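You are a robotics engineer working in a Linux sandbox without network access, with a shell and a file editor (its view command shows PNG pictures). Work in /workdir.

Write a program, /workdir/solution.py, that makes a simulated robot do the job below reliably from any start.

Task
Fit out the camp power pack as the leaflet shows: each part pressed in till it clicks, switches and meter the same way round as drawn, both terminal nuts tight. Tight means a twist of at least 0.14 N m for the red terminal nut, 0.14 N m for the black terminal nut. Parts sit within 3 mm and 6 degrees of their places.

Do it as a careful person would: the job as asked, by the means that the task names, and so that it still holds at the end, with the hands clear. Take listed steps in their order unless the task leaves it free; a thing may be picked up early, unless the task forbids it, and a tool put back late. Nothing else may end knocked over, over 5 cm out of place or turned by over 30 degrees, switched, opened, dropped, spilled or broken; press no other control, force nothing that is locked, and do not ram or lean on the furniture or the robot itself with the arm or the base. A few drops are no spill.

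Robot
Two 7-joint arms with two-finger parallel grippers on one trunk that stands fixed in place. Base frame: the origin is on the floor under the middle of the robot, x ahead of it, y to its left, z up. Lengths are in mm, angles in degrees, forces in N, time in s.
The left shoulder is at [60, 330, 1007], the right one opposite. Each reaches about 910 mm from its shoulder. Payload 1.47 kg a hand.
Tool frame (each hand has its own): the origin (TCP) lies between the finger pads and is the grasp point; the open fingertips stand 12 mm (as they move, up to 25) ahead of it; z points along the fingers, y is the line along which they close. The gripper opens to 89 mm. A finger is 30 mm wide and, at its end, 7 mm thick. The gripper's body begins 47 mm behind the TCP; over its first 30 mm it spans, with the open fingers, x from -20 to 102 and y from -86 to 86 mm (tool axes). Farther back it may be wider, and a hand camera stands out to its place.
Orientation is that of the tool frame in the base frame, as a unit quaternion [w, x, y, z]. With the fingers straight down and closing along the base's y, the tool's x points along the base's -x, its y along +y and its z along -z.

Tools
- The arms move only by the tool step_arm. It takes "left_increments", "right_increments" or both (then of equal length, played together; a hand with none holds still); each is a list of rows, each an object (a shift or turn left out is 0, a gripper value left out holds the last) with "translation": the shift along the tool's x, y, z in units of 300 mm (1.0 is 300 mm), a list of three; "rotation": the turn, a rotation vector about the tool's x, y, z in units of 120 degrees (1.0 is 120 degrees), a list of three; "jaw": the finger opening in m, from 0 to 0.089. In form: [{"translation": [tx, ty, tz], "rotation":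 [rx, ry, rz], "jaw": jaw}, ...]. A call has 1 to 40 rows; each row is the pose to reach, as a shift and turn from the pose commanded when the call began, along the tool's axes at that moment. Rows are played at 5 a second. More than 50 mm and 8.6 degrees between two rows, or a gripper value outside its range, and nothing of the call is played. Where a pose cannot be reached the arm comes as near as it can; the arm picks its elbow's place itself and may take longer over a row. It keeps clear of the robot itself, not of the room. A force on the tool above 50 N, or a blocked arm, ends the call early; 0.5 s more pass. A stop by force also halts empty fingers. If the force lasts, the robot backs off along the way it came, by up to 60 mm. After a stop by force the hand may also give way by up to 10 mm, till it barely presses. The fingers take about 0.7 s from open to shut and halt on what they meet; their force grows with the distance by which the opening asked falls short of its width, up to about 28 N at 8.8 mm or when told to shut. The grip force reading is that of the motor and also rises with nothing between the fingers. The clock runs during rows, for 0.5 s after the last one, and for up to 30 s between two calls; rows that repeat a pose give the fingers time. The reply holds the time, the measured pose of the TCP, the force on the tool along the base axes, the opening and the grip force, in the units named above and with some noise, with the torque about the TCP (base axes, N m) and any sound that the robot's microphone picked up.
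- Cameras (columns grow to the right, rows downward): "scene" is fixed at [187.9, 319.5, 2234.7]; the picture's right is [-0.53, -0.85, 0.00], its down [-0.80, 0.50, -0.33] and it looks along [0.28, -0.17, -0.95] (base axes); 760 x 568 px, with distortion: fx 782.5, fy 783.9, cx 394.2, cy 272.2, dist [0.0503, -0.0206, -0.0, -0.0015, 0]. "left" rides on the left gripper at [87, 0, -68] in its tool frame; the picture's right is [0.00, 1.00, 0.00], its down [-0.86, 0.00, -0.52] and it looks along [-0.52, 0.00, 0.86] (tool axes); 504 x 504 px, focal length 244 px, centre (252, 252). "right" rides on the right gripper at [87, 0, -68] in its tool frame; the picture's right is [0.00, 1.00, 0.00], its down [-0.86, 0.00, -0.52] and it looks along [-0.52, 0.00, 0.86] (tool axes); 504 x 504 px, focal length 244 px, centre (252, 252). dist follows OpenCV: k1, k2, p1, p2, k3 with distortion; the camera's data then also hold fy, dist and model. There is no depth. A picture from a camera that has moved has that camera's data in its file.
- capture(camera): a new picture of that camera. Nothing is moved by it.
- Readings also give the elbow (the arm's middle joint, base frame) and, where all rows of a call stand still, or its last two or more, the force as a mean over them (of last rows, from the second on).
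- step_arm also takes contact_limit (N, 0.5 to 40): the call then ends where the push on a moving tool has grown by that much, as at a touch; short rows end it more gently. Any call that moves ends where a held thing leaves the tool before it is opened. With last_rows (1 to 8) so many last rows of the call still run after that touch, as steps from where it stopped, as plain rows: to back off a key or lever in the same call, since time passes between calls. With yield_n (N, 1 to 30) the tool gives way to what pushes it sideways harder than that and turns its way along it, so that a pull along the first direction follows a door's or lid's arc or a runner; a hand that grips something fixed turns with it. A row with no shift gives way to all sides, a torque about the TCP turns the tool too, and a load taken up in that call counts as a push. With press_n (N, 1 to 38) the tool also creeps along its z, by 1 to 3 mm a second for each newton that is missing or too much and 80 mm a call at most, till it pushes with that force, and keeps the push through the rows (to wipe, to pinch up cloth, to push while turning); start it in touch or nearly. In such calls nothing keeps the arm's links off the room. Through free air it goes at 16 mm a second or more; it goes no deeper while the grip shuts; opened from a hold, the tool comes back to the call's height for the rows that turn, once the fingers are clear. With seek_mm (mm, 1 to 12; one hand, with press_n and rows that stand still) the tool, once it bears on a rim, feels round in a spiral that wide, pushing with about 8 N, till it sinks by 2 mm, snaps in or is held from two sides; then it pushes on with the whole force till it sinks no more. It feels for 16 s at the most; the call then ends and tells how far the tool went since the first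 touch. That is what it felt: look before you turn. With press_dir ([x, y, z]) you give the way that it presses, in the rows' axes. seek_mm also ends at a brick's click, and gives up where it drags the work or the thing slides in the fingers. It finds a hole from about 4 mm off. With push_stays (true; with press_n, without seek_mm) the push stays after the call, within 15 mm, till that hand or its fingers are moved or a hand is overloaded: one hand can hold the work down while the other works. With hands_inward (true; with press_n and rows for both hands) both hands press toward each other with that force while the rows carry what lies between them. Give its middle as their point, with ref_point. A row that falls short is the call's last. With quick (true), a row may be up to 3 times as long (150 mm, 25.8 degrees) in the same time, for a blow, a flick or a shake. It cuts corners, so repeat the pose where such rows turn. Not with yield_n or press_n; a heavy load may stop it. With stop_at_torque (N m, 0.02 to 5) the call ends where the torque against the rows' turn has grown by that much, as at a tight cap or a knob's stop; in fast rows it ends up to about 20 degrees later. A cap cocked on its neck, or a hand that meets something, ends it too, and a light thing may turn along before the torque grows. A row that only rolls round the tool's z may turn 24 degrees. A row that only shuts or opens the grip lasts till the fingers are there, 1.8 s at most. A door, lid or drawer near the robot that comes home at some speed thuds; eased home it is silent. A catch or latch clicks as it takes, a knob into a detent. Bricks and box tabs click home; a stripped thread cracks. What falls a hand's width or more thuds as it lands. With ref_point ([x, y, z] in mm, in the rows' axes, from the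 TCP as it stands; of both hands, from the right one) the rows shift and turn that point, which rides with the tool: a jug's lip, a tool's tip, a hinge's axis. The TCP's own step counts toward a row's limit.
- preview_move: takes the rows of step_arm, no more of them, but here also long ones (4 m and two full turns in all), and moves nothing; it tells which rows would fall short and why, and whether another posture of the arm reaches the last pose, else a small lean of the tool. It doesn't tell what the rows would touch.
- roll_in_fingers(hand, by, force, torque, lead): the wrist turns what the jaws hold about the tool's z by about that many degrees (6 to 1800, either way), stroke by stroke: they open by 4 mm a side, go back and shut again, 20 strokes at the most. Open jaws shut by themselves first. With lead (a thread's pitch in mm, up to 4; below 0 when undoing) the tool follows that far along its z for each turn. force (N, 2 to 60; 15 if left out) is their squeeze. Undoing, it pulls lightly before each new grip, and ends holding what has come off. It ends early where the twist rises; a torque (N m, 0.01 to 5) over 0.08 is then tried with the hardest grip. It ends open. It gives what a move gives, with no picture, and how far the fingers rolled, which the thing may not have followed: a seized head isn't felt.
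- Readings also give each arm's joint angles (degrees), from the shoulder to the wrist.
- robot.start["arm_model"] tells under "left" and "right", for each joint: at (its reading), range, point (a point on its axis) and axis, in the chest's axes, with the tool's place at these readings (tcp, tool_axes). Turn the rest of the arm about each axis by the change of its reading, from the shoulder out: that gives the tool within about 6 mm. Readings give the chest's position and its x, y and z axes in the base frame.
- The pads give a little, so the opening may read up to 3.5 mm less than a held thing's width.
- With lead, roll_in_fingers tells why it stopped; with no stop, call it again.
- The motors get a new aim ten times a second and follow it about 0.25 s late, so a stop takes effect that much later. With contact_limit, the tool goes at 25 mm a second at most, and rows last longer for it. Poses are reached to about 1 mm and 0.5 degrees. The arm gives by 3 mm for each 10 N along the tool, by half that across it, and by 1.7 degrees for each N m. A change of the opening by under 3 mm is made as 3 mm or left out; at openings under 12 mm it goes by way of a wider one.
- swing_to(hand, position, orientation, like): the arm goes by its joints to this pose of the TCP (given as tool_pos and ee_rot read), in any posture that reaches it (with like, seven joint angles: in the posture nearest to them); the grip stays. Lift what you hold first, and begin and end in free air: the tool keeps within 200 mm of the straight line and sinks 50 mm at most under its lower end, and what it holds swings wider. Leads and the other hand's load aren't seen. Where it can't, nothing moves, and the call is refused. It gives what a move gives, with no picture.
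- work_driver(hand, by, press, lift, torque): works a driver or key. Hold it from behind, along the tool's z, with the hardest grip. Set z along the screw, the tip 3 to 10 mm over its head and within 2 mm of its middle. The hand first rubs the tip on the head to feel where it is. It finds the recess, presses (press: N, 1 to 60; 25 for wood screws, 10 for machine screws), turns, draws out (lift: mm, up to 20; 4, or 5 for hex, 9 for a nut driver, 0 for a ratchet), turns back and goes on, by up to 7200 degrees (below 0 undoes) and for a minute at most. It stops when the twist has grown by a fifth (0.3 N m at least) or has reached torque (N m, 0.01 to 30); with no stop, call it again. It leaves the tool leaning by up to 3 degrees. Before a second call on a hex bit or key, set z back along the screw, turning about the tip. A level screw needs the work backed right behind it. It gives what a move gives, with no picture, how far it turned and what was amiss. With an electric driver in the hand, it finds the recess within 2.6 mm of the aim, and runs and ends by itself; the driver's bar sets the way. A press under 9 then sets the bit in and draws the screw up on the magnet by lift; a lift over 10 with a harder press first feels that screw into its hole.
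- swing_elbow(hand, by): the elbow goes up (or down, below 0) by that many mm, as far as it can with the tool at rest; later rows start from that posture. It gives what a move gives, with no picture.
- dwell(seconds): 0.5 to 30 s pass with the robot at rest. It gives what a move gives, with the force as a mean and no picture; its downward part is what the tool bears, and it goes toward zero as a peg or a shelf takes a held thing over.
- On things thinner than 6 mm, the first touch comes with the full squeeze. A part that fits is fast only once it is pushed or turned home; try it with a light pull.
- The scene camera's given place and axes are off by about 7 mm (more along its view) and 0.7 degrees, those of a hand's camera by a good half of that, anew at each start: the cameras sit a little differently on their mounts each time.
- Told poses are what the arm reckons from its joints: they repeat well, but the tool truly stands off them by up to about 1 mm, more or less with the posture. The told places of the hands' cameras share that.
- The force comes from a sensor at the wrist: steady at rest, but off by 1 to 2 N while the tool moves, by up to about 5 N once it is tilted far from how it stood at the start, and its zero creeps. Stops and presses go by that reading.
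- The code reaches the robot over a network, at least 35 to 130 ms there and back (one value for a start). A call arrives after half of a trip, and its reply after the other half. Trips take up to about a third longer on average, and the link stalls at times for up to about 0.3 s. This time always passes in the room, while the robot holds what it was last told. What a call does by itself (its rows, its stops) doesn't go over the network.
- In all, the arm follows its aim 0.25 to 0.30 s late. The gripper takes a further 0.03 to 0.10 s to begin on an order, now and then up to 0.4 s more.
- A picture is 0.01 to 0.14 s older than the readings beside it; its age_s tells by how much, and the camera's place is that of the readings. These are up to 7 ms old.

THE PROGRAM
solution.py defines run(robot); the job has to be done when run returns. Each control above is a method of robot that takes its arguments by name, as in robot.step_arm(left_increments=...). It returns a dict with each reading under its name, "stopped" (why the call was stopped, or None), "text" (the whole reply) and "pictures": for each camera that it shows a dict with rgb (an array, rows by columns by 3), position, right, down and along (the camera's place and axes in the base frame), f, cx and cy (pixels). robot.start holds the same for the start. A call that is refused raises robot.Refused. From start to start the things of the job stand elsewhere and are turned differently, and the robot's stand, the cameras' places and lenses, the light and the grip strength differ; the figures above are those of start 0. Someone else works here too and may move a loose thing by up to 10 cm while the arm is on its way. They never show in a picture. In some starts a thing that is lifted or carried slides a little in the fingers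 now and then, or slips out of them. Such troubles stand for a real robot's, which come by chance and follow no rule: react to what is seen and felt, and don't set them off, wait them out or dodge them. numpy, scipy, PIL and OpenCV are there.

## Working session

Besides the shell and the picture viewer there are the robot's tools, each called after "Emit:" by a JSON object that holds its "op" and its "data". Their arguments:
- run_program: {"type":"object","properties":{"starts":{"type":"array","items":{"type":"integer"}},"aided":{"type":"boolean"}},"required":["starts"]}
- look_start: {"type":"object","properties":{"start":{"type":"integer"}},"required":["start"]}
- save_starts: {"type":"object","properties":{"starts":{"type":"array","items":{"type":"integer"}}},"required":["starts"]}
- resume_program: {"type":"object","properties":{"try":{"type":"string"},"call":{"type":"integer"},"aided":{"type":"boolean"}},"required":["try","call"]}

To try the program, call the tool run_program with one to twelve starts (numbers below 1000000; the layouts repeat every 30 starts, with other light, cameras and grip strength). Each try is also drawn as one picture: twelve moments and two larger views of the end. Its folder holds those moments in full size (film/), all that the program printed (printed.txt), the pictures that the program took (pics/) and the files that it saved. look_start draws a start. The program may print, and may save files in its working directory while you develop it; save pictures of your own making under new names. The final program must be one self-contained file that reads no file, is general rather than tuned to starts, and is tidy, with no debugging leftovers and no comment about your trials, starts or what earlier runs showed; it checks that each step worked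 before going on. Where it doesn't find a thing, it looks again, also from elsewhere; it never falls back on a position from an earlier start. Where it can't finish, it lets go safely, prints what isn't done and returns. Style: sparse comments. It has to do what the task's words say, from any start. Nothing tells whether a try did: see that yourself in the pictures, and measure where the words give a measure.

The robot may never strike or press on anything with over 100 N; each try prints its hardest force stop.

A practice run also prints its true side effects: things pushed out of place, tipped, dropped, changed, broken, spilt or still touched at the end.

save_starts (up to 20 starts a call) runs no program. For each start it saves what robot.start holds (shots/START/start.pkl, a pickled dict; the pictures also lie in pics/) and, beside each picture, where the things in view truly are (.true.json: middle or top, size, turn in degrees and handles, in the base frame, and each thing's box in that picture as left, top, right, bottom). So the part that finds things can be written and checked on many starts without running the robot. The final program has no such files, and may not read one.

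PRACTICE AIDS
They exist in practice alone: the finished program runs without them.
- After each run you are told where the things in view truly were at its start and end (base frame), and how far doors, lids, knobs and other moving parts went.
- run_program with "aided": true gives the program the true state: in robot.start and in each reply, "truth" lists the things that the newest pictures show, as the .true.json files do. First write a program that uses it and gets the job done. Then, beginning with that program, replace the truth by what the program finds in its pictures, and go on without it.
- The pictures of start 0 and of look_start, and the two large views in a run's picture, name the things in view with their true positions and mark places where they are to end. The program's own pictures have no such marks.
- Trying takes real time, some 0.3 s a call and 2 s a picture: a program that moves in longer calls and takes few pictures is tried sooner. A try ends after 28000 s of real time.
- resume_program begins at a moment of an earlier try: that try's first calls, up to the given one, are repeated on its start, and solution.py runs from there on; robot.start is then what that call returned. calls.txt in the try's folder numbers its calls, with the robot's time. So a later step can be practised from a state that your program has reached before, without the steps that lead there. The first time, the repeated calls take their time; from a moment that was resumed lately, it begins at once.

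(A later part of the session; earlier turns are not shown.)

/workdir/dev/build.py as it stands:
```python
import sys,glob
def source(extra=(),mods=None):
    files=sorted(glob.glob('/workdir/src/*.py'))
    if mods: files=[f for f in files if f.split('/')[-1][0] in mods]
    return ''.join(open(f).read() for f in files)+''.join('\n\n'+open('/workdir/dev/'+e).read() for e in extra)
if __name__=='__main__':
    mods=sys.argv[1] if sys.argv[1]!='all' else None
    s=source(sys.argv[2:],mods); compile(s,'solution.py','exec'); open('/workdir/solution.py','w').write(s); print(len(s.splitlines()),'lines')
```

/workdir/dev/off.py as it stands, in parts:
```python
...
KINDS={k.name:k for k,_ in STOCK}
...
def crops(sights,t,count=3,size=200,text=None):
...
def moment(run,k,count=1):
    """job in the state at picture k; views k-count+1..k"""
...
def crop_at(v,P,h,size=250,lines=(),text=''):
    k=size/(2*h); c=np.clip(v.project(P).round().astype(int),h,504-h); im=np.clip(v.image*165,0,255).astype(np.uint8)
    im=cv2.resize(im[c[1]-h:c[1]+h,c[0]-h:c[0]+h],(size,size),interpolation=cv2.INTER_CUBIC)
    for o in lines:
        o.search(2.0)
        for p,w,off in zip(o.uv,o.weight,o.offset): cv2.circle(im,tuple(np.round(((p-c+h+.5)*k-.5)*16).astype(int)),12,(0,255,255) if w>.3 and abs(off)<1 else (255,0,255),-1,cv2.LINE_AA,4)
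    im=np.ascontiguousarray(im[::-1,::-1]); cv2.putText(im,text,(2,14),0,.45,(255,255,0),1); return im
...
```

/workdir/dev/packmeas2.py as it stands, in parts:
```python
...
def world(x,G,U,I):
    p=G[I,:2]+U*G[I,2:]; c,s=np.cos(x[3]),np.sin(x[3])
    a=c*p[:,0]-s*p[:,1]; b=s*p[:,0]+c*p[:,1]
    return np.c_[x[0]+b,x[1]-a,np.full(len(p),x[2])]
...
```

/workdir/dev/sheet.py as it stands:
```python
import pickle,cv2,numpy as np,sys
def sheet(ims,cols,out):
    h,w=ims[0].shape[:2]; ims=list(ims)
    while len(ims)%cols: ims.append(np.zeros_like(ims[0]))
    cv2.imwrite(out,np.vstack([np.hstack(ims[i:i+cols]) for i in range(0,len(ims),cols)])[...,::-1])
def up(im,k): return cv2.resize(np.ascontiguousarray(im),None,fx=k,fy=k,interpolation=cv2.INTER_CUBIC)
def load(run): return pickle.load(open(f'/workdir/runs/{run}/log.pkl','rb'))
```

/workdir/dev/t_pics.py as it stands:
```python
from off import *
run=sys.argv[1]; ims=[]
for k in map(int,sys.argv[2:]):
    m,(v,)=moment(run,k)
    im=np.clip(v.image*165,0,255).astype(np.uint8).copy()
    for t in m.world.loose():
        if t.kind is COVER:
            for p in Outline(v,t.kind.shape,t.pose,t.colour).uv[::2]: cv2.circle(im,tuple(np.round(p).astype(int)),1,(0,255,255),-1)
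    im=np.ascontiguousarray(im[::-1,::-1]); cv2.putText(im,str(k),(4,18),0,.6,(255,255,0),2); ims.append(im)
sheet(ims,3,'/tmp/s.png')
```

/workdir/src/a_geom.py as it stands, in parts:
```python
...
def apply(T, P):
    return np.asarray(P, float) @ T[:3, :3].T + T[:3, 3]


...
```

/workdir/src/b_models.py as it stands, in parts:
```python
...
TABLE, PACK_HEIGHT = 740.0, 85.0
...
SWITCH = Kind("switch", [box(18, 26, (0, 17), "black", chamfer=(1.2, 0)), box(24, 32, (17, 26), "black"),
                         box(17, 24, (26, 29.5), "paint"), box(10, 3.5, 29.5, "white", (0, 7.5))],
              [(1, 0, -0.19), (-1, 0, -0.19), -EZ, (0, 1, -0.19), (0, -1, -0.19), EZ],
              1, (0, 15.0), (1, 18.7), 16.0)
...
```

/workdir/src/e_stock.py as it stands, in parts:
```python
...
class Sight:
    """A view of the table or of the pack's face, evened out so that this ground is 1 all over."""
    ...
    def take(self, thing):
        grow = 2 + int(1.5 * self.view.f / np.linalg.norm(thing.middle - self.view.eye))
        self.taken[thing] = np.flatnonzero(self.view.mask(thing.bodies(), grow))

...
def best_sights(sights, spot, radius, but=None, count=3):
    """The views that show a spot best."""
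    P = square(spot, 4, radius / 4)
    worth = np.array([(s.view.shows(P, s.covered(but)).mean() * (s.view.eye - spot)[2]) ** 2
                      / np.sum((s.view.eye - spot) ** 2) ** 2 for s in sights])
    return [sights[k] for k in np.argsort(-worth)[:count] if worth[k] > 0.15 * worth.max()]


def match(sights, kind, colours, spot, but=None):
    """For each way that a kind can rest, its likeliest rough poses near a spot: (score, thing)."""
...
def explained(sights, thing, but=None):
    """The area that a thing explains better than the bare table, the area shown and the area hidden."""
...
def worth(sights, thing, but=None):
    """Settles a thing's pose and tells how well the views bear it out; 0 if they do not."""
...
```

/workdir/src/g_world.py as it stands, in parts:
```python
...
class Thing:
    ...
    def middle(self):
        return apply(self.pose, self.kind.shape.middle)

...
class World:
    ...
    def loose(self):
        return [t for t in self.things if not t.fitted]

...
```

```bash
cd /workdir && cat src/h_move.py src/d_arm.py
```

```text
# ---------------------------------------------------------------- getting about

OVER_ALL, ALOFT = TABLE + 42.0, 1130.0


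class Mover(Body):
    """Takes the hands from place to place, clear of everything known."""

    def __init__(self, robot):
        super().__init__(robot)
        self.world = World([self.arms[h].shoulder for h in HANDS])
        self.held = dict.fromkeys(HANDS)
        self.hints, self.fallen, self.mislaid, self.balked = [], [], [], {hand: [] for hand in HANDS}

    def beside(self, hand):
        """The other arm and what it holds."""
        far = other(hand)
        load = [moved(self.held[far].blocks(), self.tool(far))] if self.held[far] else []
        return np.concatenate([self.blocks(far)] + load)

    def room(self, hand, T, q, obstacles, opening=None):
        """Clearance of the hand, its load and its arm at poses T with postures q."""
        load = [self.held[hand].blocks()] if self.held[hand] else []
        blocks = np.concatenate([hand_blocks(opening or self.opening(hand))] + load)
        groups = moved(blocks, np.asarray(T).reshape(-1, 4, 4))
        if q is not None:
            groups = np.concatenate([groups, self.arms[hand].links(q)], 1)
        return clearance(groups, obstacles)

    def raised(self, hand, T, q, level):
        """The pose lifted to a height, drawn in where the arm is stretched, and its posture."""
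        rise = level - T[2, 3]
        if rise < 2:
            return T, q
        outward = unit((T[:3, 3] - self.arms[hand].shoulder) * (1, 1, 0))
        poses = [shift(*(rise * (EZ - pull * outward))) @ T for pull in (0, 0.25, 0.6, -0.3)]
        postures, strain = self.arms[hand].solve(poses, q)
        best = np.argmin(strain + (0, 0.5, 1, 1))
        return (poses[best], postures[best]) if np.isfinite(strain[best]) else (None, None)

    def route(self, hand, goal, q, margin=20.0):
        """Lowest way to a pose: straight up, a swing of the joints, straight down."""
        arm, start = self.arms[hand], self.tool(hand)
        coarse, fine = (np.concatenate([self.world.obstacles(floor=z), self.beside(hand)]) for z in (OVER_ALL, TABLE))
        low, high = sorted((start[2, 3], goal[2, 3]))
        for level in np.r_[np.arange(low, high, 45), high + np.array([0, 30, 60, 100, 150, 210, 280])]:
            up, q_up = self.raised(hand, start, self.joints(hand), level)
            over, q_over = self.raised(hand, goal, q, level)
            if up is None or over is None:
                continue
            path = np.linspace(q_up, q_over, 3 + int(np.abs(q_over - q_up).max() / 3))
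            T = arm.forward(path)[0]
            astray = np.linalg.norm(T[:, :3, 3] - np.linspace(up[:3, 3], over[:3, 3], len(T)), axis=1).max()
            if astray > 190 or T[:, 2, 3].min() < min(up[2, 3], over[2, 3]) - 45:
                continue
            if arm.apart(T).min() < 240 or self.room(hand, T, path, coarse).min() < margin:
                continue
            legs = [self.room(hand, [blend(a, b, t) for t in np.linspace(0, 1, 9)], None, fine)
                    for a, b in ((start, up), (goal, over))]
            if all(leg.min() > min(leg[0], 4) - 1 for leg in legs):
                return up, over, q_over
        return None

    def travel(self, hand, goal, q=None):
        q, strain = (a[0] for a in self.arms[hand].solve(goal, q))
        if not np.isfinite(strain):
            raise Blocked("out of reach")
        if max(gap(self.tool(hand), goal)) < 1:
            return
        way = self.route(hand, goal, q)
        if way is None:
            self.by_way_of_home(hand, q)
            way = self.route(hand, goal, q)
        if way is None:
            self.balked[hand].append(goal)
            raise Blocked("no free way")
        self.follow(hand, *way)
        if gap(way[1], goal)[0] > 1:
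            self.go(hand, goal)

    def follow(self, hand, up, over, q):
        if gap(self.tool(hand), up)[0] > 1:
            self.go(hand, up)
        for share in (1.0, 0.5, 1.0, 0.5, 1.0):
            posture = self.joints(hand) + share * (q - self.joints(hand))
            goal = over if share == 1 else self.arms[hand].forward(posture[None])[0][0]
            try:
                self.check(hand, self.swing(hand, goal, posture), goal)
            except self.robot.Refused:
                continue
            if share == 1:
                return
        self.balked[hand].append(over)
        raise Blocked("the arm refused the swing")

    def by_way_of_home(self, hand, toward):
        """Goes to a roomy posture halfway, for moves that no single swing makes."""
        arm = self.arms[hand]
        for share, (q2, q4) in itertools.product((0.5, 0.0), ((0, 95), (-20, 115), (-15, 85))):
            middle = self.joints(hand) + share * (toward - self.joints(hand))
            q = np.array([middle[0] + middle[2], q2, 0, q4, 0, 180 - q2 - q4, middle[6]])
            way = self.route(hand, arm.forward(q[None])[0][0], q)
            if way is not None:
                return self.follow(hand, *way)

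    def check(self, hand, reply, goal=None):
        """Raises Trouble if the hand has lost hold of its load or has not got to the goal."""
        hold = self.held[hand]
        if hold and (self.opening(hand) < hold.width - 4 or "left the tool" in (reply["stopped"] or "")):
            self.jaws(hand, 0)
            if self.opening(hand) > 4:
                hold.width = self.opening(hand)
                raise Trouble(f"the {hold.thing} turned in the fingers")
            self.held[hand] = None
            self.fallen.append((hold.thing, self.tool(hand)[:3, 3]))
            self.jaws(hand, 8)
            raise Trouble(f"the {hold.thing} slipped out of the fingers")
        if goal is not None and (reply["stopped"] or np.any(np.array(gap(self.tool(hand), goal)) > (6, 3))):
            self.balked[hand].append(goal)
            raise Blocked(f"the {hand} arm stopped short")

    def go(self, hand, goal, speed=200.0, **options):
        self.check(hand, self.line(hand, goal, speed, **options), goal)

    def park(self, hand):
        arm = self.arms[hand]
        side = np.sign(arm.shoulder[1])
        home = pose(tool_axes(56 * side), arm.shoulder * (1, 1, 0) + (190, 280 * side, 1060))
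        if gap(self.tool(hand), home)[0] > 20:
            try:
                self.travel(hand, home)
            except Blocked:
                self.untangle(hand, home)
                self.travel(hand, home)

    def untangle(self, hand, home):
        """Goes up high, where the robot may find its own way to a plain posture."""
        self.check(hand, self.line(hand, shift(z=max(ALOFT - self.tool(hand)[2, 3], 0)) @ self.tool(hand), 100))
        for goal in (self.tool(hand), shift(z=ALOFT - home[2, 3]) @ home) if self.tool(hand)[2, 3] > ALOFT - 50 else ():
            with contextlib.suppress(self.robot.Refused):
                self.check(hand, self.swing(hand, goal, self.arms[hand].solve(goal)[0][0]))

    def look(self, hand, target, distance, sides, tilts=(31, 15, 0)):
        """Takes a picture of a spot from the first of these ways that is open."""
        poses = []
        for tilt, side in itertools.product(tilts, sides):
            R = tool_axes(side, tilt)
            poses.append(pose(R, target - R @ (LENS[:3, 3] + distance * LENS[:3, 2])))
        q, strain = self.arms[hand].solve(poses)
        obstacles = np.concatenate([self.world.obstacles(None, OVER_ALL), self.beside(hand)])
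        free = self.room(hand, poses, q, obstacles, WIDE_OPEN) > 22
        for k in np.argsort(strain + 0.25 * np.arange(len(poses)))[:12]:
            if free[k] and np.isfinite(strain[k]):
                try:
                    self.travel(hand, poses[k], q[k])
                except Blocked:
                    continue
                if not self.held[hand] and self.opening(hand) < 70:
                    self.jaws(hand, WIDE_OPEN)
                return self.picture(hand)
        return None


# ---------------------------------------------------------------- the arms

LENS = pose(np.column_stack([EY, (-0.857, 0, -0.515), (-0.515, 0, 0.857)]), (87, 0, -68))
WIDE_OPEN = 88.0
JOINT_STIFFNESS = np.array([1500.0, 1500, 1000, 1000, 1000, 800, 800])


def other(hand):
    return HANDS[hand == "left"]


def tip(opening):
    """How far the fingertips stand ahead of the TCP."""
    return 12.0 + 55.0 * (np.sqrt(1 - ((opening / 2 - 8.2) / 55.0) ** 2) - 0.752)


@functools.lru_cache(maxsize=256)
def hand_blocks(opening, sweep=0.0):
    """The hand in its tool frame, drawn out backward by `sweep`; the pads and their backs come first."""
    h, t = opening / 2, tip(opening)
    finger = [((-15, h, t - 37), (15, h + 7, t)), ((-9, h + 7, t - 37), (9, h + 13.5, t - 9)),
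              ((-14, h, t - 72), (14, h + 20, t - 37)), ((-8, h + 20, t - 100), (8, h + 34, t - 45)),
              ((-7, h + 34, t - 100), (7, min(h + 53, 87), t - 57))]
    body = [((-21, -53, -70), (29, 53, -47)), ((-28, -53, -95), (32, 53, -70)), ((-38, -54, -175), (38, 54, -95)),
            ((-55, -17, -119), (-25, 17, -81)), ((72, -18, -99), (111, 18, -63)), ((36, -8, -127), (85, 8, -86)),
            ((-42, -42, -290), (42, 42, -175))]
    flip = np.array([1, -1, 1])
    out = np.array([block(lo * f, hi * f) for lo, hi in np.array(finger) for f in (1, flip)] + [block(*b) for b in body])
    out[:, 3:, 2] += (-sweep / 2, sweep / 2)
    return out


def beams(a, b, radius):
    """Blocks round the lines from points a to points b."""
    x = unit(b - a)
    y = unit(np.cross(x, (0.02, 0.03, 1.0)))
    half = np.full(a.shape, float(radius))
    half[:, 0] = np.linalg.norm(b - a, axis=1) / 2 + 0.8 * radius
    return np.stack([x, y, np.cross(x, y), (a + b) / 2, half], 1)


class Arm:
    """Kinematics of one arm, for many postures at once."""

    def __init__(self, model, chest):
        self.points, self.axes = np.array(model["point"]) + chest, unit(model["axis"])
        self.at, self.limits = np.array(model["at"]), np.array(model["range"]).T
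        self.tool = pose(np.array(model["tool_axes"]).T, np.array(model["tcp"]) + chest)
        self.cross = np.cross(np.eye(3), self.axes[:, None])
        self.shoulder, self.sign = self.points[0], np.sign(self.axes[0, 2])

    def forward(self, q):
        """Tool poses, and a point on each joint's axis with its direction."""
        turn = np.radians(q - self.at)[..., None, None]
        steps = np.tile(np.eye(4), (len(q), 7, 1, 1))
        steps[..., :3, :3] += np.sin(turn) * self.cross + (1 - np.cos(turn)) * (self.cross @ self.cross)
        steps[..., :3, 3] = self.points - np.einsum("njab,jb->nja", steps[..., :3, :3], self.points)
        for k in range(1, 7):
            steps[:, k] = steps[:, k - 1] @ steps[:, k]
        points = np.einsum("njab,jb->nja", steps[..., :3, :3], self.points) + steps[..., :3, 3]
        return steps[:, 6] @ self.tool, points, np.einsum("njab,jb->nja", steps[..., :3, :3], self.axes)

    def links(self, q):
        """Blocks round the wrist and the forearm."""
        T, points, _ = self.forward(q)
        wrist = points[:, 5]
        on_axis = T[:, :3, 3] + T[:, :3, 2] * ((wrist - T[:, :3, 3]) * T[:, :3, 2]).sum(1, keepdims=True)
        return np.stack([beams(on_axis, wrist, 46), beams(wrist, points[:, 3], 60)], 1)

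    def give(self, q):
        """Shift and turn of the tool for each newton on it, along the base's axes."""
        T, points, axes = (a[0] for a in self.forward(q[None]))
        J = np.c_[np.cross(axes, T[:3, 3] - points) / 1000, axes]
        joints = J.T @ (J[:, :3] / JOINT_STIFFNESS[:, None])
        wrist = T[:3, :3] @ np.diag([0.15, 0.15, 0.3]) @ T[:3, :3].T
        return np.vstack([joints[:3] * 1000 + wrist, np.degrees(joints[3:])])

    def apart(self, T):
        """How far the hand keeps from the other arm's column."""
        ends = np.array([T[:, :3, 3], T[:, :3, 3] - 200 * T[:, :3, 2]]) - self.shoulder * (1, -1, 1)
        return np.linalg.norm(ends[..., :2], axis=2).min(0)

    def seed(self, T):
        to = T[:, :3, 3] - 247 * T[:, :3, 2] - self.shoulder
        q = np.tile([0.0, 10, 0, 95, 0, 70, 0], (len(T), 1))
        q[:, 0] = self.sign * np.degrees(np.arctan2(to[:, 1], to[:, 0]))
        now, _, axes = self.forward(q)
        rest = Rotation.from_matrix(T[:, :3, :3] @ now[:, :3, :3].transpose(0, 2, 1)).as_quat()
        q[:, 6] = wrap(2 * np.degrees(np.arctan2((rest[:, :3] * axes[:, 6]).sum(1), rest[:, 3])))
        return q

    def solve(self, T, seed=None):
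        """Postures for tool poses, and the strain of each (infinite where out of reach)."""
        T = np.asarray(T).reshape(-1, 4, 4)
        if not len(T):
            return np.zeros((0, 7)), np.zeros(0)
        q = self.seed(T) if seed is None else np.array(np.broadcast_to(seed, (len(T), 7)), float)
        for k in range(24):
            now, points, axes = self.forward(q)
            miss = np.c_[(T[:, :3, 3] - now[:, :3, 3]) / 300,
                         Rotation.from_matrix(T[:, :3, :3] @ now[:, :3, :3].transpose(0, 2, 1)).as_rotvec()]
            J = np.concatenate([np.cross(axes, now[:, None, :3, 3] - points) / 300, axes], 2)
            ease = -np.radians(q) * (0, 0, 0.5, 0, 0.2, 0, 0) * (k < 16 and seed is None)
            square = J.transpose(0, 2, 1) @ J + 0.002 * np.eye(6)
            step = ease + (J @ np.linalg.solve(square, (miss - (ease[:, None] @ J)[:, 0])[..., None]))[..., 0]
            q += np.degrees(step) * np.minimum(1, 0.4 / (np.abs(step).max(1, keepdims=True) + 1e-9))
            q[:, 3] = np.maximum(q[:, 3], 27)
            if seed is None:
                q[:, 6] = wrap(q[:, 6])
        spare = np.minimum(q - self.limits[0], self.limits[1] - q).min(1)
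        strain = (np.maximum(0, 25 - spare) / 12 + np.maximum(0, 62 - q[:, 3]) / 12 + 3 * ramp(self.apart(T), 330, 250)
                  + np.maximum(0, 25 - q[:, 5]) / 15 + np.abs(q[:, 4]) / 90 + np.abs(q[:, 6]) / 400)
        reached = (np.linalg.norm(miss, axis=1) < 0.003) & (spare > 5) & (q[:, 3] > 32) & (np.abs(q[:, 0]) < 125)
        return q, np.where(reached & (self.apart(T) > 250), strain, np.inf)


class Body:
    """The robot and its latest readings."""

    def __init__(self, robot):
        self.robot, self.now = robot, dict(robot.start)
        chest = np.array(robot.start["chest position"])
        self.arms = {h: Arm(robot.start["arm_model"][h], chest) for h in HANDS}
        self.cameras = {h: Camera() for h in HANDS}
        self.clicked = False

    def call(self, name, **arguments):
        reply = getattr(self.robot, name)(**arguments)
        self.now.update(reply)
        self.clicked |= bool(re.search(r"heard:.*(snap|click)", reply.get("text", "")))
        return reply

    def tool(self, hand):
        w, x, y, z = self.now[hand + "_ee_rot"]
        return pose(Rotation.from_quat([x, y, z, w]).as_matrix(), self.now[hand + "_tool_pos"])

    def joints(self, hand):
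        return np.array(self.now[hand + "_joint angles"], float)

    def opening(self, hand):
        return float(self.now[hand + "_opening"])

    def force(self, hand):
        return np.array(self.now[hand + "_ft_force"], float)

    def blocks(self, hand):
        return np.concatenate([moved(hand_blocks(self.opening(hand)), self.tool(hand)),
                               self.arms[hand].links(self.joints(hand)[None])[0]])

    def play(self, hand, poses, jaw=None, hold=0, **options):
        """Takes the tool through poses, one a row, counted from where it is now."""
        back = inv(self.tool(hand))
        grip = {} if jaw is None else {"jaw": float(np.clip(jaw, 0, WIDE_OPEN)) / 1000}
        rows = [dict(translation=((back @ T)[:3, 3] / 300).tolist(),
                     rotation=(turn_of((back @ T)[:3, :3]) / 120).tolist(), **grip) for T in poses]
        return self.call("step_arm", **{hand + "_increments": rows + rows[-1:] * hold}, **options)

    def line(self, hand, goal, speed=200.0, hold=0, **options):
        """Moves the tool straight to a pose."""
        start = self.tool(hand)
        distance, turn = gap(start, goal)
        count = int(np.clip(np.ceil(max(distance / speed * 5, turn / 8)), 1, 40 - hold))
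        return self.play(hand, [blend(start, goal, k / count) for k in range(1, count + 1)], hold=hold, **options)

    def jaws(self, hand, opening):
        row = {"jaw": float(np.clip(opening, 0, WIDE_OPEN)) / 1000}
        return self.call("step_arm", **{hand + "_increments": [row, row]})

    def swing(self, hand, goal, q):
        x, y, z, w = Rotation.from_matrix(goal[:3, :3]).as_quat().tolist()
        return self.call("swing_to", hand=hand, position=goal[:3, 3].tolist(), orientation=[w, x, y, z],
                         like=[float(a) for a in q])

    def view(self, hand, reply):
        in_sight = np.concatenate([self.blocks(hand)[:11], self.blocks(other(hand))])
        return View(reply["pictures"][hand], self.cameras[hand], self.tool(hand), in_sight)

    def picture(self, hand):
        self.call("dwell", seconds=0.5)
        return self.view(hand, self.call("capture", camera=hand))
```

```bash
cd /workdir/dev; export OMP_NUM_THREADS=1 OPENBLAS_NUM_THREADS=1; grep -E "^   147 " ../runs/032_start61/trace.txt | cut -c100-400; python t_pics.py 032_start61 23 24 25; cp /tmp/s.png /tmp/s1.png; python - <<'E'
from off import *
ims=[]
for k in (76,78,79,80,81,82):
    m,(v,)=moment('032_start66',k)
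    ims.append(crop_at(v,apply(m.world.pack@m.site,(0,0,10)),70 if k>76 else 170,size=330,text=str(k)))
sheet(ims,3,'/tmp/s2.png')
E
```

```text
 -7, 75, -20] stopped (right hand): the held thing left the tool; the commanded pose is now the measured one heard: thud
```

View /tmp/s1.png

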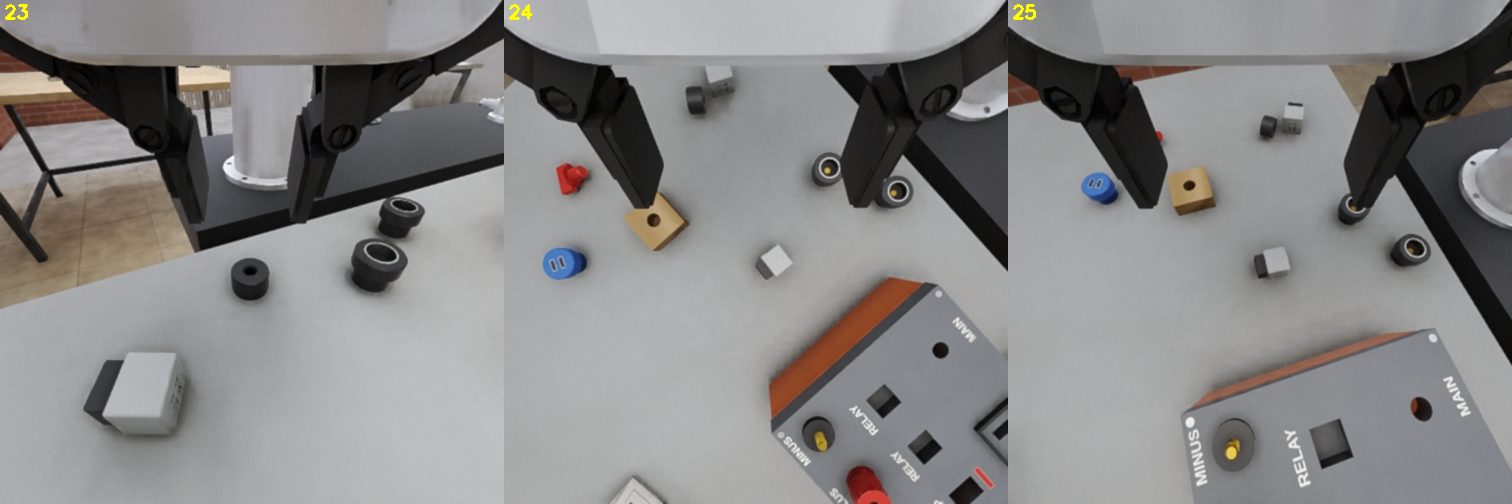

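View /tmp/s2.png

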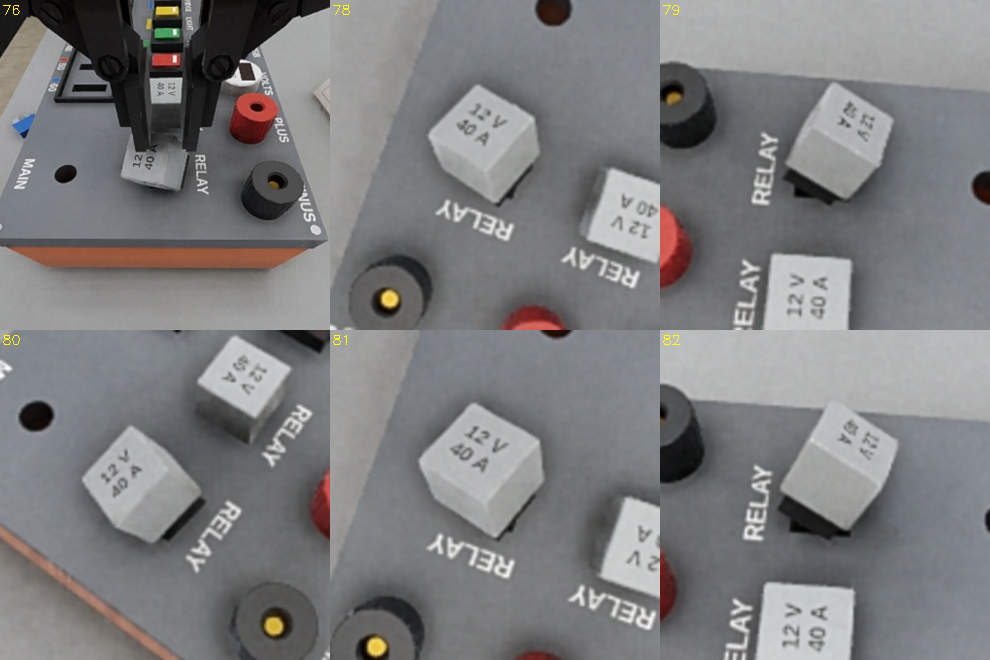

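```bash
cd /workdir && cat src/i_plan.py
```

```text
# ---------------------------------------------------------------- planning

STAND_OFF = 75.0
PLAY = (14.0, 7.0)

# The cover, held near one end, serves as a stick to push things out from behind the pack.
STICK = Grasp(pose(tool_axes(180, 46), (70, 0, 14)) @ shift(z=-tip(42)), 42.0, 1.0)


def mouth(kind):
    """Height of a part's origin over the face where it first meets its place."""
    return {NUT: 17.0, COVER: 17.0}.get(kind, 0.0)


class Planner(Mover):
    """Chooses hands, grasps and the way from the table to a place on the pack."""

    def __init__(self, robot):
        super().__init__(robot)
        self.site, self.known, self.stick_hand = None, {}, None

    def aim_at(self, x, y):
        self.site, self.known, self.balked = shift(x, y), {}, {hand: [] for hand in HANDS}

    def remembered(self, key, work):
            self.known[key] = work()

    def rate(self, hand, poses, openings, skip=None, margin=0.0, back=STAND_OFF):
        """Costs of tool poses that are come at along the fingers, and the postures that far back."""
        arm, poses = self.arms[hand], np.asarray(poses)
        q, cost = np.zeros((len(poses), 7)), np.full(len(poses), np.inf)
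        k = np.flatnonzero(np.linalg.norm(poses[:, :3, 3] - 200 * poses[:, :3, 2] - arm.shoulder, axis=1) < 780)
        q[k], cost[k] = arm.solve(poses[k])
        k = np.flatnonzero(np.isfinite(cost))
        if len(k):
            links = arm.links(q[k])
            q[k], strain = arm.solve(poses[k] @ shift(z=-back), q[k])
            openings = np.broadcast_to(openings, len(poses))[k]
            hands = moved(np.array([hand_blocks(round(o, 1), back) for o in openings]), poses[k])
            tips = clearance(hands[:, :4], self.world.obstacles(skip, TABLE - 20), 15 + margin) - margin - 1
            rest = clearance(np.concatenate([hands[:, 4:], links], 1), self.world.obstacles(skip), 30 + margin) - margin - 3
            cost[k] = np.where((tips > 0) & (rest > 0), np.maximum(cost[k], strain) + 2 * np.exp(-np.abs(tips) / 2.5)
                               + 2 * np.exp(-np.abs(rest) / 6), np.inf)
        for T in self.balked[hand]:
            alike = np.einsum("nij,ij->n", poses[:, :3, :3], T[:3, :3]) > 2.9
            cost += (0.7 + 2.3 * alike) * (np.linalg.norm(poses[:, :2, 3] - T[:2, 3], axis=1) < 70)
        return q, cost

    def detour(self, hand, poses):
        """A cost for leaving the hand's present pose."""
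        return np.array([min(3.0, d / 25 + a / 15) for d, a in (gap(self.tool(hand), T) for T in poses)])

    def seating(self, hand, kind, grasps, widths, short=0.0):
        """Postures, costs and strokes for fitting a part held in each of these ways, each way round."""
        seats = self.world.pack @ self.site @ shift(z=short - kind.sink) @ symmetries(kind)
        poses = np.array([seats @ G for G in grasps]).reshape(-1, 4, 4)
        q, cost = self.rate(hand, poses, np.repeat(widths, len(seats)) + 9, back=kind.sink + mouth(kind) + 15)
        q, cost = q.reshape(len(grasps), -1, 7), cost.reshape(len(grasps), -1)
        strokes = self.strokes(q, cost) if kind is NUT else np.full(cost.shape, np.inf)
        return q, cost + np.where(strokes >= 45, 150 / np.maximum(strokes, 1), np.inf), strokes

    @staticmethod
    def strokes(q, cost):
        """How far the hand can turn clockwise from each way round."""
        free = (cost < cost.min(1, keepdims=True) + 2.0)
        free = free & np.roll(free, 1, 1) & (np.abs(q - np.roll(q, 1, 1)).max(2) < 30)
        return 15 * np.cumprod([np.roll(free, k, 1) for k in range(16)], 0).sum(0)

    def head_costs(self, hand, kind):
        """The cost of fitting a part with each head grasp."""
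        grasps = head_grasps(kind)
        return self.remembered((hand, kind), lambda: [g.cost for g in grasps] + self.seating(
            hand, kind, [g.pose for g in grasps], [g.width for g in grasps])[1].min(1))

    def station(self, kind, grasps, openings):
        """Where a part passes best between hands at these poses in its frame: cost, pose, postures."""
        a, b = (grasps[h][:3, 2] for h in HANDS)
        if not 30 < angle(a, b) < 165:
            return np.inf, None, None
        frame = np.column_stack([unit(np.cross(b - a, -a - b)), unit(b - a), unit(-a - b)]).T
        spots, drop = self.remembered("stations", self.stations)
        turns = [rot(EZ, yaw) @ rot(EY, pitch) @ frame for yaw in (0, 30, -30) for pitch in (0, -20)]
        X = np.array([pose(R, spot + 80 * (kind is COVER) * EZ) for spot in spots for R in turns])
        cost, q = np.repeat(drop, len(turns)), {}
        if kind is COVER:
            cost[clearance(moved(kind.shape.blocks, X), self.world.obstacles(None, OVER_ALL)) < 25] = np.inf
        for hand in HANDS:
            k = np.flatnonzero(np.isfinite(cost))
            q[hand] = np.zeros((len(X), 7))
            q[hand][k], more = self.rate(hand, X[k] @ grasps[hand], openings[hand], margin=22)
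            cost[k] += more
        for k in np.argsort(cost)[:10]:
            if np.isfinite(cost[k]):
                arms = {h: self.arms[h].links(q[h][k][None]) for h in HANDS}
                if clearance(arms["left"], arms["right"][0])[0] > 40:
                    return cost[k], X[k], {h: q[h][k] for h in HANDS}
        return np.inf, None, None

    def stations(self):
        """Spots for a handover, and a cost for the fall that a part could take from each."""
        spots = np.array(list(itertools.product(range(300, 620, 75), range(-280, 281, 80), (835, 885, 940))), float)
        spots = spots[(self.world.within(spots) > 70) & (clearance(
            np.array([[block(p - 30, p + 30)] for p in spots]), self.world.obstacles()) > 22)]
        over_pack = np.all(np.abs(apply(inv(self.world.pack), spots)[:, :2]) < (190, 130), axis=1)
        cost = (spots[:, 2] - 835) / 120 + 0.6 * over_pack + np.abs(spots[:, 1]) / 600
        order = np.argsort(cost)
        order = np.r_[order[~over_pack[order]][:24], order[over_pack[order]][:8]]
        return spots[order], cost[order]

    def passing(self, giver, kind, grasp, width, stay=False):
        """The best way to hand over a part held at `grasp`: cost, the taker's grasp, pose, postures."""
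        taker = other(giver)
        heads = [g.turned(S) for g in head_grasps(kind) for S in symmetries(kind)]
        cost = np.repeat(self.head_costs(taker, kind), kind.turns or 24)
        reaching = moved(np.array([hand_blocks(round(g.width + 12, 1), 40.0) for g in heads]),
                         np.array([g.pose for g in heads]))
        apart = clearance(reaching, moved(hand_blocks(round(width + 8, 1), 40.0), grasp), 15.0)
        cost = np.where(apart > 0.3, cost + 3 * np.exp(-np.abs(apart) / 3), np.inf)
        if stay:
            X = self.tool(giver) @ inv(grasp)
            poses = np.array([X @ g.pose for g in heads])
            here = cost + self.detour(taker, poses @ shift(z=-STAND_OFF))
            k = np.argmin(here)
            if here[k] < cost.min() + 2.5 and np.isfinite(self.arms[taker].solve(poses[k], self.joints(taker))[1][0]):
                return here[k], heads[k], X, None
        best = (np.inf, None, None, None)
        for k in np.argsort(cost)[:5]:
            if cost[k] + 2 < best[0]:
                more, X, q = self.station(kind, {giver: grasp, taker: heads[k].pose},
                                          {giver: width + 8, taker: heads[k].width + 12})
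                if cost[k] + more < best[0]:
                    best = (cost[k] + more, heads[k], X, q)
        return best

    def leads(self, hand, thing, every_way=True):
        """Grasps of a resting part that lead on to its place, each with a function for the cost of the rest."""
        kind = thing.kind
        if self.stick_hand:
            return [(STICK.turned(S), lambda: 1.0) for S in symmetries(kind) if hand == self.stick_hand]
        if thing.upright:
            return [(g.turned(S), lambda cost=cost: cost) for g, cost in zip(head_grasps(kind), self.head_costs(hand, kind))
                    for S in symmetries(kind)[:None if every_way else 1] if np.isfinite(cost)]
        if not np.isfinite(self.head_costs(other(hand), kind).min()):
            return []
        return [(g, lambda g=g: g.cost + self.remembered((hand, g), lambda: self.passing(hand, kind, g.pose, g.width)[0]) / 2)
                for g in table_grasps(kind, thing.rest, True)]

    def picks(self, hand, thing, grasps, stay):
        """For each grasp: the cost of taking the thing so, the opening to come with and the posture."""
        poses = np.array([thing.pose @ g.pose for g in grasps])
        widths = np.array([g.width for g in grasps])
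        q, cost = self.rate(hand, np.repeat(poses, 2, 0), (widths[:, None] + PLAY).ravel())
        narrow = cost.reshape(-1, 2).argmin(1)
        k = 2 * np.arange(len(grasps)) + narrow
        eyes = (poses @ shift(z=-STAND_OFF) @ LENS)[:, :3, 3]
        slant = np.degrees(np.arccos(unit(eyes - thing.middle)[:, 2]))
        blind = first_hit(moved(PACK.blocks[:1], self.world.pack), thing.middle, eyes - thing.middle) < 1
        cost = cost[k] + ramp(slant, 35, 70) * 1.5 + 1.5 * blind
        if stay:
            cost = cost + (self.detour(hand, poses @ shift(z=-STAND_OFF)) if hand == stay else 3.0)
        return cost, widths + np.array(PLAY)[narrow], q[k]

    def direct_plan(self, thing, stay=None):
        """The best pick from which a part goes on to its place without being put down."""
        options = []
        for hand in () if self.world.in_doubt(thing) else HANDS:
            leads = self.leads(hand, thing)
            if leads:
                costs, openings, q = self.picks(hand, thing, [g for g, _ in leads], stay)
                options += [(Plan(cost, thing, hand, g, opening, posture), then)
                            for cost, (g, then), opening, posture in zip(costs, leads, openings, q) if np.isfinite(cost)]
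        best = Plan(np.inf)
        for plan, then in sorted(options, key=lambda option: option[0].cost + option[0].grasp.cost):
            if plan.cost + plan.grasp.cost + 1.5 * (not thing.upright) < best.cost:
                plan.cost += then()
                best = min(best, plan, key=by_cost)
        return best

    def any_picks(self, thing, stay=None):
        """For each hand, its best few ways to lift a thing at all."""
        loose = loose_grasps(thing.kind, thing.rest)
        found = {hand: [] for hand in HANDS}
        for grasps in [table_grasps(thing.kind, thing.rest, False)] + [loose[k:k + 500] for k in range(0, len(loose), 500)]:
            best = min([p.cost for plans in found.values() for p in plans], default=np.inf)
            for hand in HANDS if grasps and min(g.cost for g in grasps) + 1.5 < best else ():
                found[hand] += [Plan(cost + g.cost, thing, hand, g, opening, q)
                                for g, cost, opening, q in zip(grasps, *self.picks(hand, thing, grasps, stay)) if cost < np.inf]
        return {hand: sorted(plans, key=by_cost)[:6] for hand, plans in found.items() if plans}

    def far_from(self, hand, spots):
        """A cost for working at spots far from a shoulder, or right under it."""
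        reach = np.linalg.norm((spots - self.arms[hand].shoulder)[:, :2], axis=1)
        return 3 * ramp(reach, 620, 790) + 9 * ramp(reach, 760, 850) + 3 * ramp(reach, 320, 200)

    def free_spots(self, thing):
        """Spots on the table with room for a thing, and a cost for each."""
        spots = apply(self.world.pack, square((0, -158, 0), 20, 32.0).reshape(-1, 3)) * (1, 1, 0) + TABLE * EZ
        inside = self.world.within(spots)
        spots, inside = spots[inside > 40], inside[inside > 40]
        room = clearance(np.array([[block(p + (-20, -20, 2), p + (20, 20, 30))] for p in spots]),
                         self.world.obstacles(thing, TABLE - 100), 100.0)
        wanted = 25 + thing.kind.radius * (1.0 if thing.kind is not COVER else 0.6)
        cost = 2 * ramp(room, wanted, 15) + ramp(inside, 90, 40) + np.linalg.norm(spots - thing.middle, axis=1) / 500
        return spots[room > 15], cost[room > 15]

    def berths(self, thing, rest, spots, cost):
        """Resting poses at the cheapest of some spots, turned every way, and their costs."""
        order = np.argsort(cost)[:16]
        if not len(order):
            return np.zeros((0, 4, 4)), cost
        poses = np.array([pose(rot(EZ, yaw), spots[k]) @ rest for k in order for yaw in range(0, 360, 30)])
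        blocks = moved(thing.kind.shape.blocks, poses)
        inside = self.world.within(block_corners(blocks[:, 0]).reshape(-1, 3)).reshape(len(poses), -1).min(1)
        free = (inside > 15) & (clearance(blocks, self.world.obstacles(thing, TABLE - 100)) > 14)
        return poses[free], np.repeat(cost[order], 12)[free]

    def shift_plan(self, thing, stay=None, aside=None):
        """The best way to put a thing down elsewhere: where it can be taken on from, or away from a spot."""
        starts, upright = self.any_picks(thing, stay), thing.upright
        spots, cost = self.free_spots(thing)
        if not starts:
            return Plan(np.inf)
        onward = {None: []}
        if aside is None:
            cost = cost + 9 * ramp(np.linalg.norm(spots - thing.middle, axis=1), 60, 30) * (not upright)
            for hand in HANDS:
                leads = [(then(), g) for g, then in self.leads(hand, thing, upright and thing.kind.turns) if g.cost < 2.2 or upright]
                onward[hand] = sorted((lead for lead in leads if lead[0] < np.inf), key=lambda lead: lead[0])[:4]
        else:
            cost = cost + 9 * ramp(np.linalg.norm(spots - aside, axis=1), 150, 100)
        best = Plan(np.inf)
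        for (hand, plans), (then, leads) in itertools.product(starts.items(), onward.items()):
            if then and not leads:
                continue
            reach = self.far_from(hand, spots) + (self.far_from(then, spots) if then else self.far_from(other(hand), spots) / 4)
            poses, after = self.berths(thing, thing.kind.rests[thing.rest], spots, cost + reach / 2)
            if not len(poses):
                continue
            if then:
                after = after + np.min([more + self.rate(then, poses @ g.pose, g.width + PLAY[0], thing)[1] for more, g in leads], 0)
            elif aside is None:
                after = after + 14.0
            order = np.argsort(after)[:60]
            for plan in plans:
                if plan.cost + after[order[0]] + 2 < best.cost:
                    total = plan.cost + after[order] + 2 + 0.7 * self.rate(
                        hand, poses[order] @ plan.grasp.pose, plan.grasp.width + PLAY[0], thing)[1]
                    if total.min() < best.cost:
                        best = Plan(total.min(), thing, hand, plan.grasp, plan.opening, plan.q, poses[order[np.argmin(total)]])
        return best

    def clearing_plan(self, thing):
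        """The best way to take away a neighbour that keeps the fingers from a thing."""
        best = Plan(np.inf)
        for near in self.world.loose():
            apart = clearance(thing.blocks()[None], near.blocks())[0]
            if near is not thing and near.kind not in (RACK, BLOCK) and apart < 40:
                self.world.things.remove(near)
                freed = [plans[0].cost for plans in self.any_picks(thing).values()]
                self.world.things.append(near)
                plan = self.shift_plan(near, aside=thing.middle)
                plan.cost += min(freed, default=30.0 + apart) + 4
                best = min(best, plan, key=by_cost)
        return best

    def havens(self, thing):
        """Straight moves that bring a thing to where it can be lifted, each with a cost."""
        world, moves, costs = self.world, [], []
        firm = world.obstacles([t for t in world.loose() if t.kind not in (RACK, BLOCK)], TABLE - 100)
        for turn in range(0, 360, 15):
            steps = np.outer(np.arange(0, 301, 20), world.pack[:3, :3] @ rot(EZ, turn) @ EX)
            blocks = moved(thing.blocks(), [shift(*step) for step in steps])
            room, company = clearance(blocks, firm), clearance(blocks, world.obstacles(thing, TABLE - 100))
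            free = np.cumprod((room > min(room[0], 10) - 1) & (world.within(thing.middle + steps) > 45))
            crowded = np.maximum.accumulate(company < min(company[0], 8) - 1)
            chosen = [k for k in range(2, len(steps), 2) if free[k]]
            moves += list(steps[chosen])
            costs += list(chosen * np.array(0.15) + 5 * crowded[chosen])
        if not moves:
            return []
        sides = heading(thing.pose[:3, 0]) + (np.array([-12, 0, 12]) if thing.kind is COVER else np.arange(0, 180, 30))
        probes = np.array([pose(tool_axes(side + back, lean), (0, 0, 7 + lean / 4)) @ shift(z=-tip(40))
                           for side in sides for back in (0, 180) for lean in (0, 18, 32)])
        spots = np.array([shift(*(thing.middle + move)[:2], TABLE) for move in moves])
        ease = np.min([self.rate(hand, (spots[:, None] @ probes).reshape(-1, 4, 4), 50, thing)[1] for hand in HANDS], 0)
        ease = ease.reshape(len(moves), len(sides), -1).min(2)
        costs = costs + np.minimum(ease, 9).mean(1)
        return [(costs[k], moves[k]) for k in np.argsort(costs) if np.isfinite(ease[k]).sum() >= 2]

    @staticmethod
    def drag_poses(thing, way):
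        """Poses in which the shut fingers bear on a thing's flat top, and their costs."""
        P = np.vstack(thing.bodies())
        top = P[P[:, 2] > P[:, 2].max() - 0.3]
        if len(top) < 4 or np.linalg.svd(top - top.mean(0))[1][1] < 5 * np.sqrt(len(top)):
            return np.zeros((0, 4, 4)), np.zeros(0)
        spot = top.mean(0) + 50 * (thing.kind is COVER) * (way @ thing.pose[:3, 0]) * thing.pose[:3, 0]
        turns = [tool_axes(side, lean) for side in range(0, 360, 30) for lean in (0, 15, 26, 36, 46, -15, -26, -36)]
        poses = np.array([pose(R, spot - lowest(hand_blocks(0.0)[:2], R)) for R in turns])
        return poses, 1.5 * (1 + poses[:, 2, 2])

    @staticmethod
    def push_poses(thing, way, stick):
        """Poses in which a flat side of the shut fingers or of the stick stands behind a thing, and their costs."""
        if stick:
            end = apply(inv(STICK.pose), corners((-95, -21, 0), (-95, 21, 24)))
        else:
            end = corners((-15, -7, tip(0)), (15, 7, tip(0)))
        across, poses, costs = np.cross(EZ, way), [], []
        behind = ((np.vstack(thing.bodies()) - thing.middle) @ way).min()
        tilts = (0, 7, -7, 13, -13, 20, -20) + (30, -30) * (not stick)
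        for turn, tilt, room in itertools.product(range(0, 360, 90), tilts, (9, 4)):
            R = rot(way, tilt) @ tool_axes(heading(way) + turn, -44 * stick)
            P = end @ R.T
            spot = thing.middle + way * (behind - room - (P @ way).max()) - across * (P @ across).mean()
            poses.append(pose(R, (*spot[:2], TABLE + 2.5 - P[:, 2].min())))
            costs.append((42 - np.ptp(P @ across)) / 7 + (tilt / 16) ** 2 + 9 - room)
        return np.array(poses), np.array(costs)

    def stick_cost(self, hand):
        covers = [t for t in self.world.loose() if t.kind is COVER]
        self.stick_hand = hand
        cost = self.plan(covers).cost if covers else np.inf
        self.stick_hand = None
        return cost + 1

    def slide_plan(self, thing):
        """The best way to move a thing that cannot be lifted along the table."""
        best, obstacles = Plan(np.inf), self.world.obstacles(thing, TABLE - 20)
        stick, havens = moved(COVER.shape.blocks, inv(STICK.pose)), self.havens(thing)[:40]
        means = ["drag"] if thing.kind is COVER else ["drag", "push", "stick"]
        for by, hand in itertools.product(means, HANDS):
            base = 12 + (self.stick_cost(hand) if by == "stick" and havens else 0)
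            for cost, move in havens:
                if base + cost >= best.cost:
                    break
                starts, total = self.drag_poses(thing, unit(move)) if by == "drag" else self.push_poses(thing, unit(move), by == "stick")
                total, worst = total + base + cost, np.zeros(len(starts))
                for share in (0, 1, 0.5, 0.25, 0.75):
                    k = np.flatnonzero(total + worst < best.cost)
                    if len(k):
                        poses = shift(*(share * move)) @ starts[k]
                        rated = self.rate(hand, poses, STICK.width * (by == "stick"), thing, back=20)[1]
                        if by == "stick":
                            rated[clearance(moved(stick, poses), obstacles) < 3] = np.inf
                        worst[k] = np.maximum(worst[k], rated)
                total += worst
                if len(total) and total.min() < best.cost:
                    best = Slide(total.min(), thing, hand, by, starts[np.argmin(total)], move)
        return best

    def plan(self, things, stay=None):
        """The next move that brings one of these parts nearer to its place."""
        best = min((self.direct_plan(t, stay) for t in things), key=by_cost)
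        if best.cost > 7.5:
            best = min([best] + [self.shift_plan(t, stay) for t in things], key=by_cost)
        if best.cost > 17:
            best = min([best] + [way(t) for t in things for way in (self.clearing_plan, self.slide_plan)], key=by_cost)
        if not np.isfinite(best.cost) and not self.stick_hand:
            near = [t for t in self.world.loose() if t not in things and t.kind not in (RACK, BLOCK, COVER)
                    and np.linalg.norm(t.middle - things[0].middle) < 130]
            strays = [t for t in self.world.loose() if t not in things and self.world.on_pack(t.middle)]
            best = min([best] + [self.slide_plan(t) for t in near if t not in strays]
                       + [self.shift_plan(t, stay, self.world.pack[:3, 3]) for t in strays], key=by_cost)
        return best


def by_cost(plan):
    return plan.cost


class Plan:
    """A pick; with a target, the thing is only to be put down there."""

    def __init__(self, cost, thing=None, hand=None, grasp=None, opening=None, q=None, target=None):
        self.cost, self.thing, self.hand, self.grasp = cost, thing, hand, grasp
        self.opening, self.q, self.target = opening, q, target

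    @property
    def pose(self):
        return self.thing.pose @ self.grasp.pose


class Slide:
    """A move of a thing along the table, by a tool that starts at a pose."""

    def __init__(self, cost, thing, hand, means, start, move):
        self.cost, self.thing, self.hand = cost, thing, hand
        self.means, self.start, self.move = means, start, move
```

```bash
cd /workdir/dev; export OMP_NUM_THREADS=1 OPENBLAS_NUM_THREADS=1; cat > t_why.py <<'E'
from off import *
# t_why.py RUN first last x y KIND colour
run=sys.argv[1]; a,b=map(int,sys.argv[2:4]); spot=np.array([float(sys.argv[4]),float(sys.argv[5]),TABLE+10]); kind=KINDS[sys.argv[6]]; col=sys.argv[7]
m,vs=moment(run,b,b-a+1); w=m.world; on=len(sys.argv)>8
if on: spot[2]=835
w.things=[t for t in w.things if np.linalg.norm(t.middle[:2]-spot[:2])>15]
sights=[Sight(v,w,on) for v in vs]
for s in sights:
    for t in w.loose(): s.take(t)
ims=[]
for k,cols in ((kind,[col]),(SWITCH,['yellow'])):
    ch=best_sights(sights,spot,k.radius)
    for score,t in sorted(match(ch,k,cols,spot),key=lambda e:-e[0])[:4]:
        g=explained(ch,t); v=worth(ch,t)
        print(t,'rest',t.rest,'rough %.0f'%(score/len(ch)),t.middle.round(1),'worth %.0f fit %.2f share %.2f'%(v,t.fit,t.share),explained(ch,t).round())
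        if k is kind: ims+=crops(sights,t,count=2,size=190)
sheet(ims,4,'/tmp/s.png')
E
python t_why.py 032_start61 24 25 340 -515 nut black
```

```text
black nut rest 0 rough 964 [ 339.1 -520.6  749. ] worth 479 fit 0.39 share 0.93 [1966. 2118.    0.]
black nut rest 1 rough 836 [ 339.5 -517.8  754. ] worth 509 fit 0.42 share 0.94 [1960. 2084.   11.]
black nut rest 1 rough 835 [ 339.5 -517.8  754. ] worth 487 fit 0.40 share 0.94 [1963. 2086.   12.]
yellow switch rest 0 rough 1020 [ 336.9 -515.8  751.4] worth 473 fit 0.37 share 0.80 [1998. 2488.  346.]
yellow switch rest 1 rough 1020 [ 336.9 -515.8  751.4] worth 473 fit 0.37 share 0.80 [1998. 2488.  346.]
yellow switch rest 0 rough 964 [ 337.7 -518.1  751.4] worth 405 fit 0.32 share 0.77 [1951. 2535.  160.]
yellow switch rest 1 rough 964 [ 337.7 -518.1  751.4] worth 405 fit 0.32 share 0.77 [1951. 2535.  160.]
```

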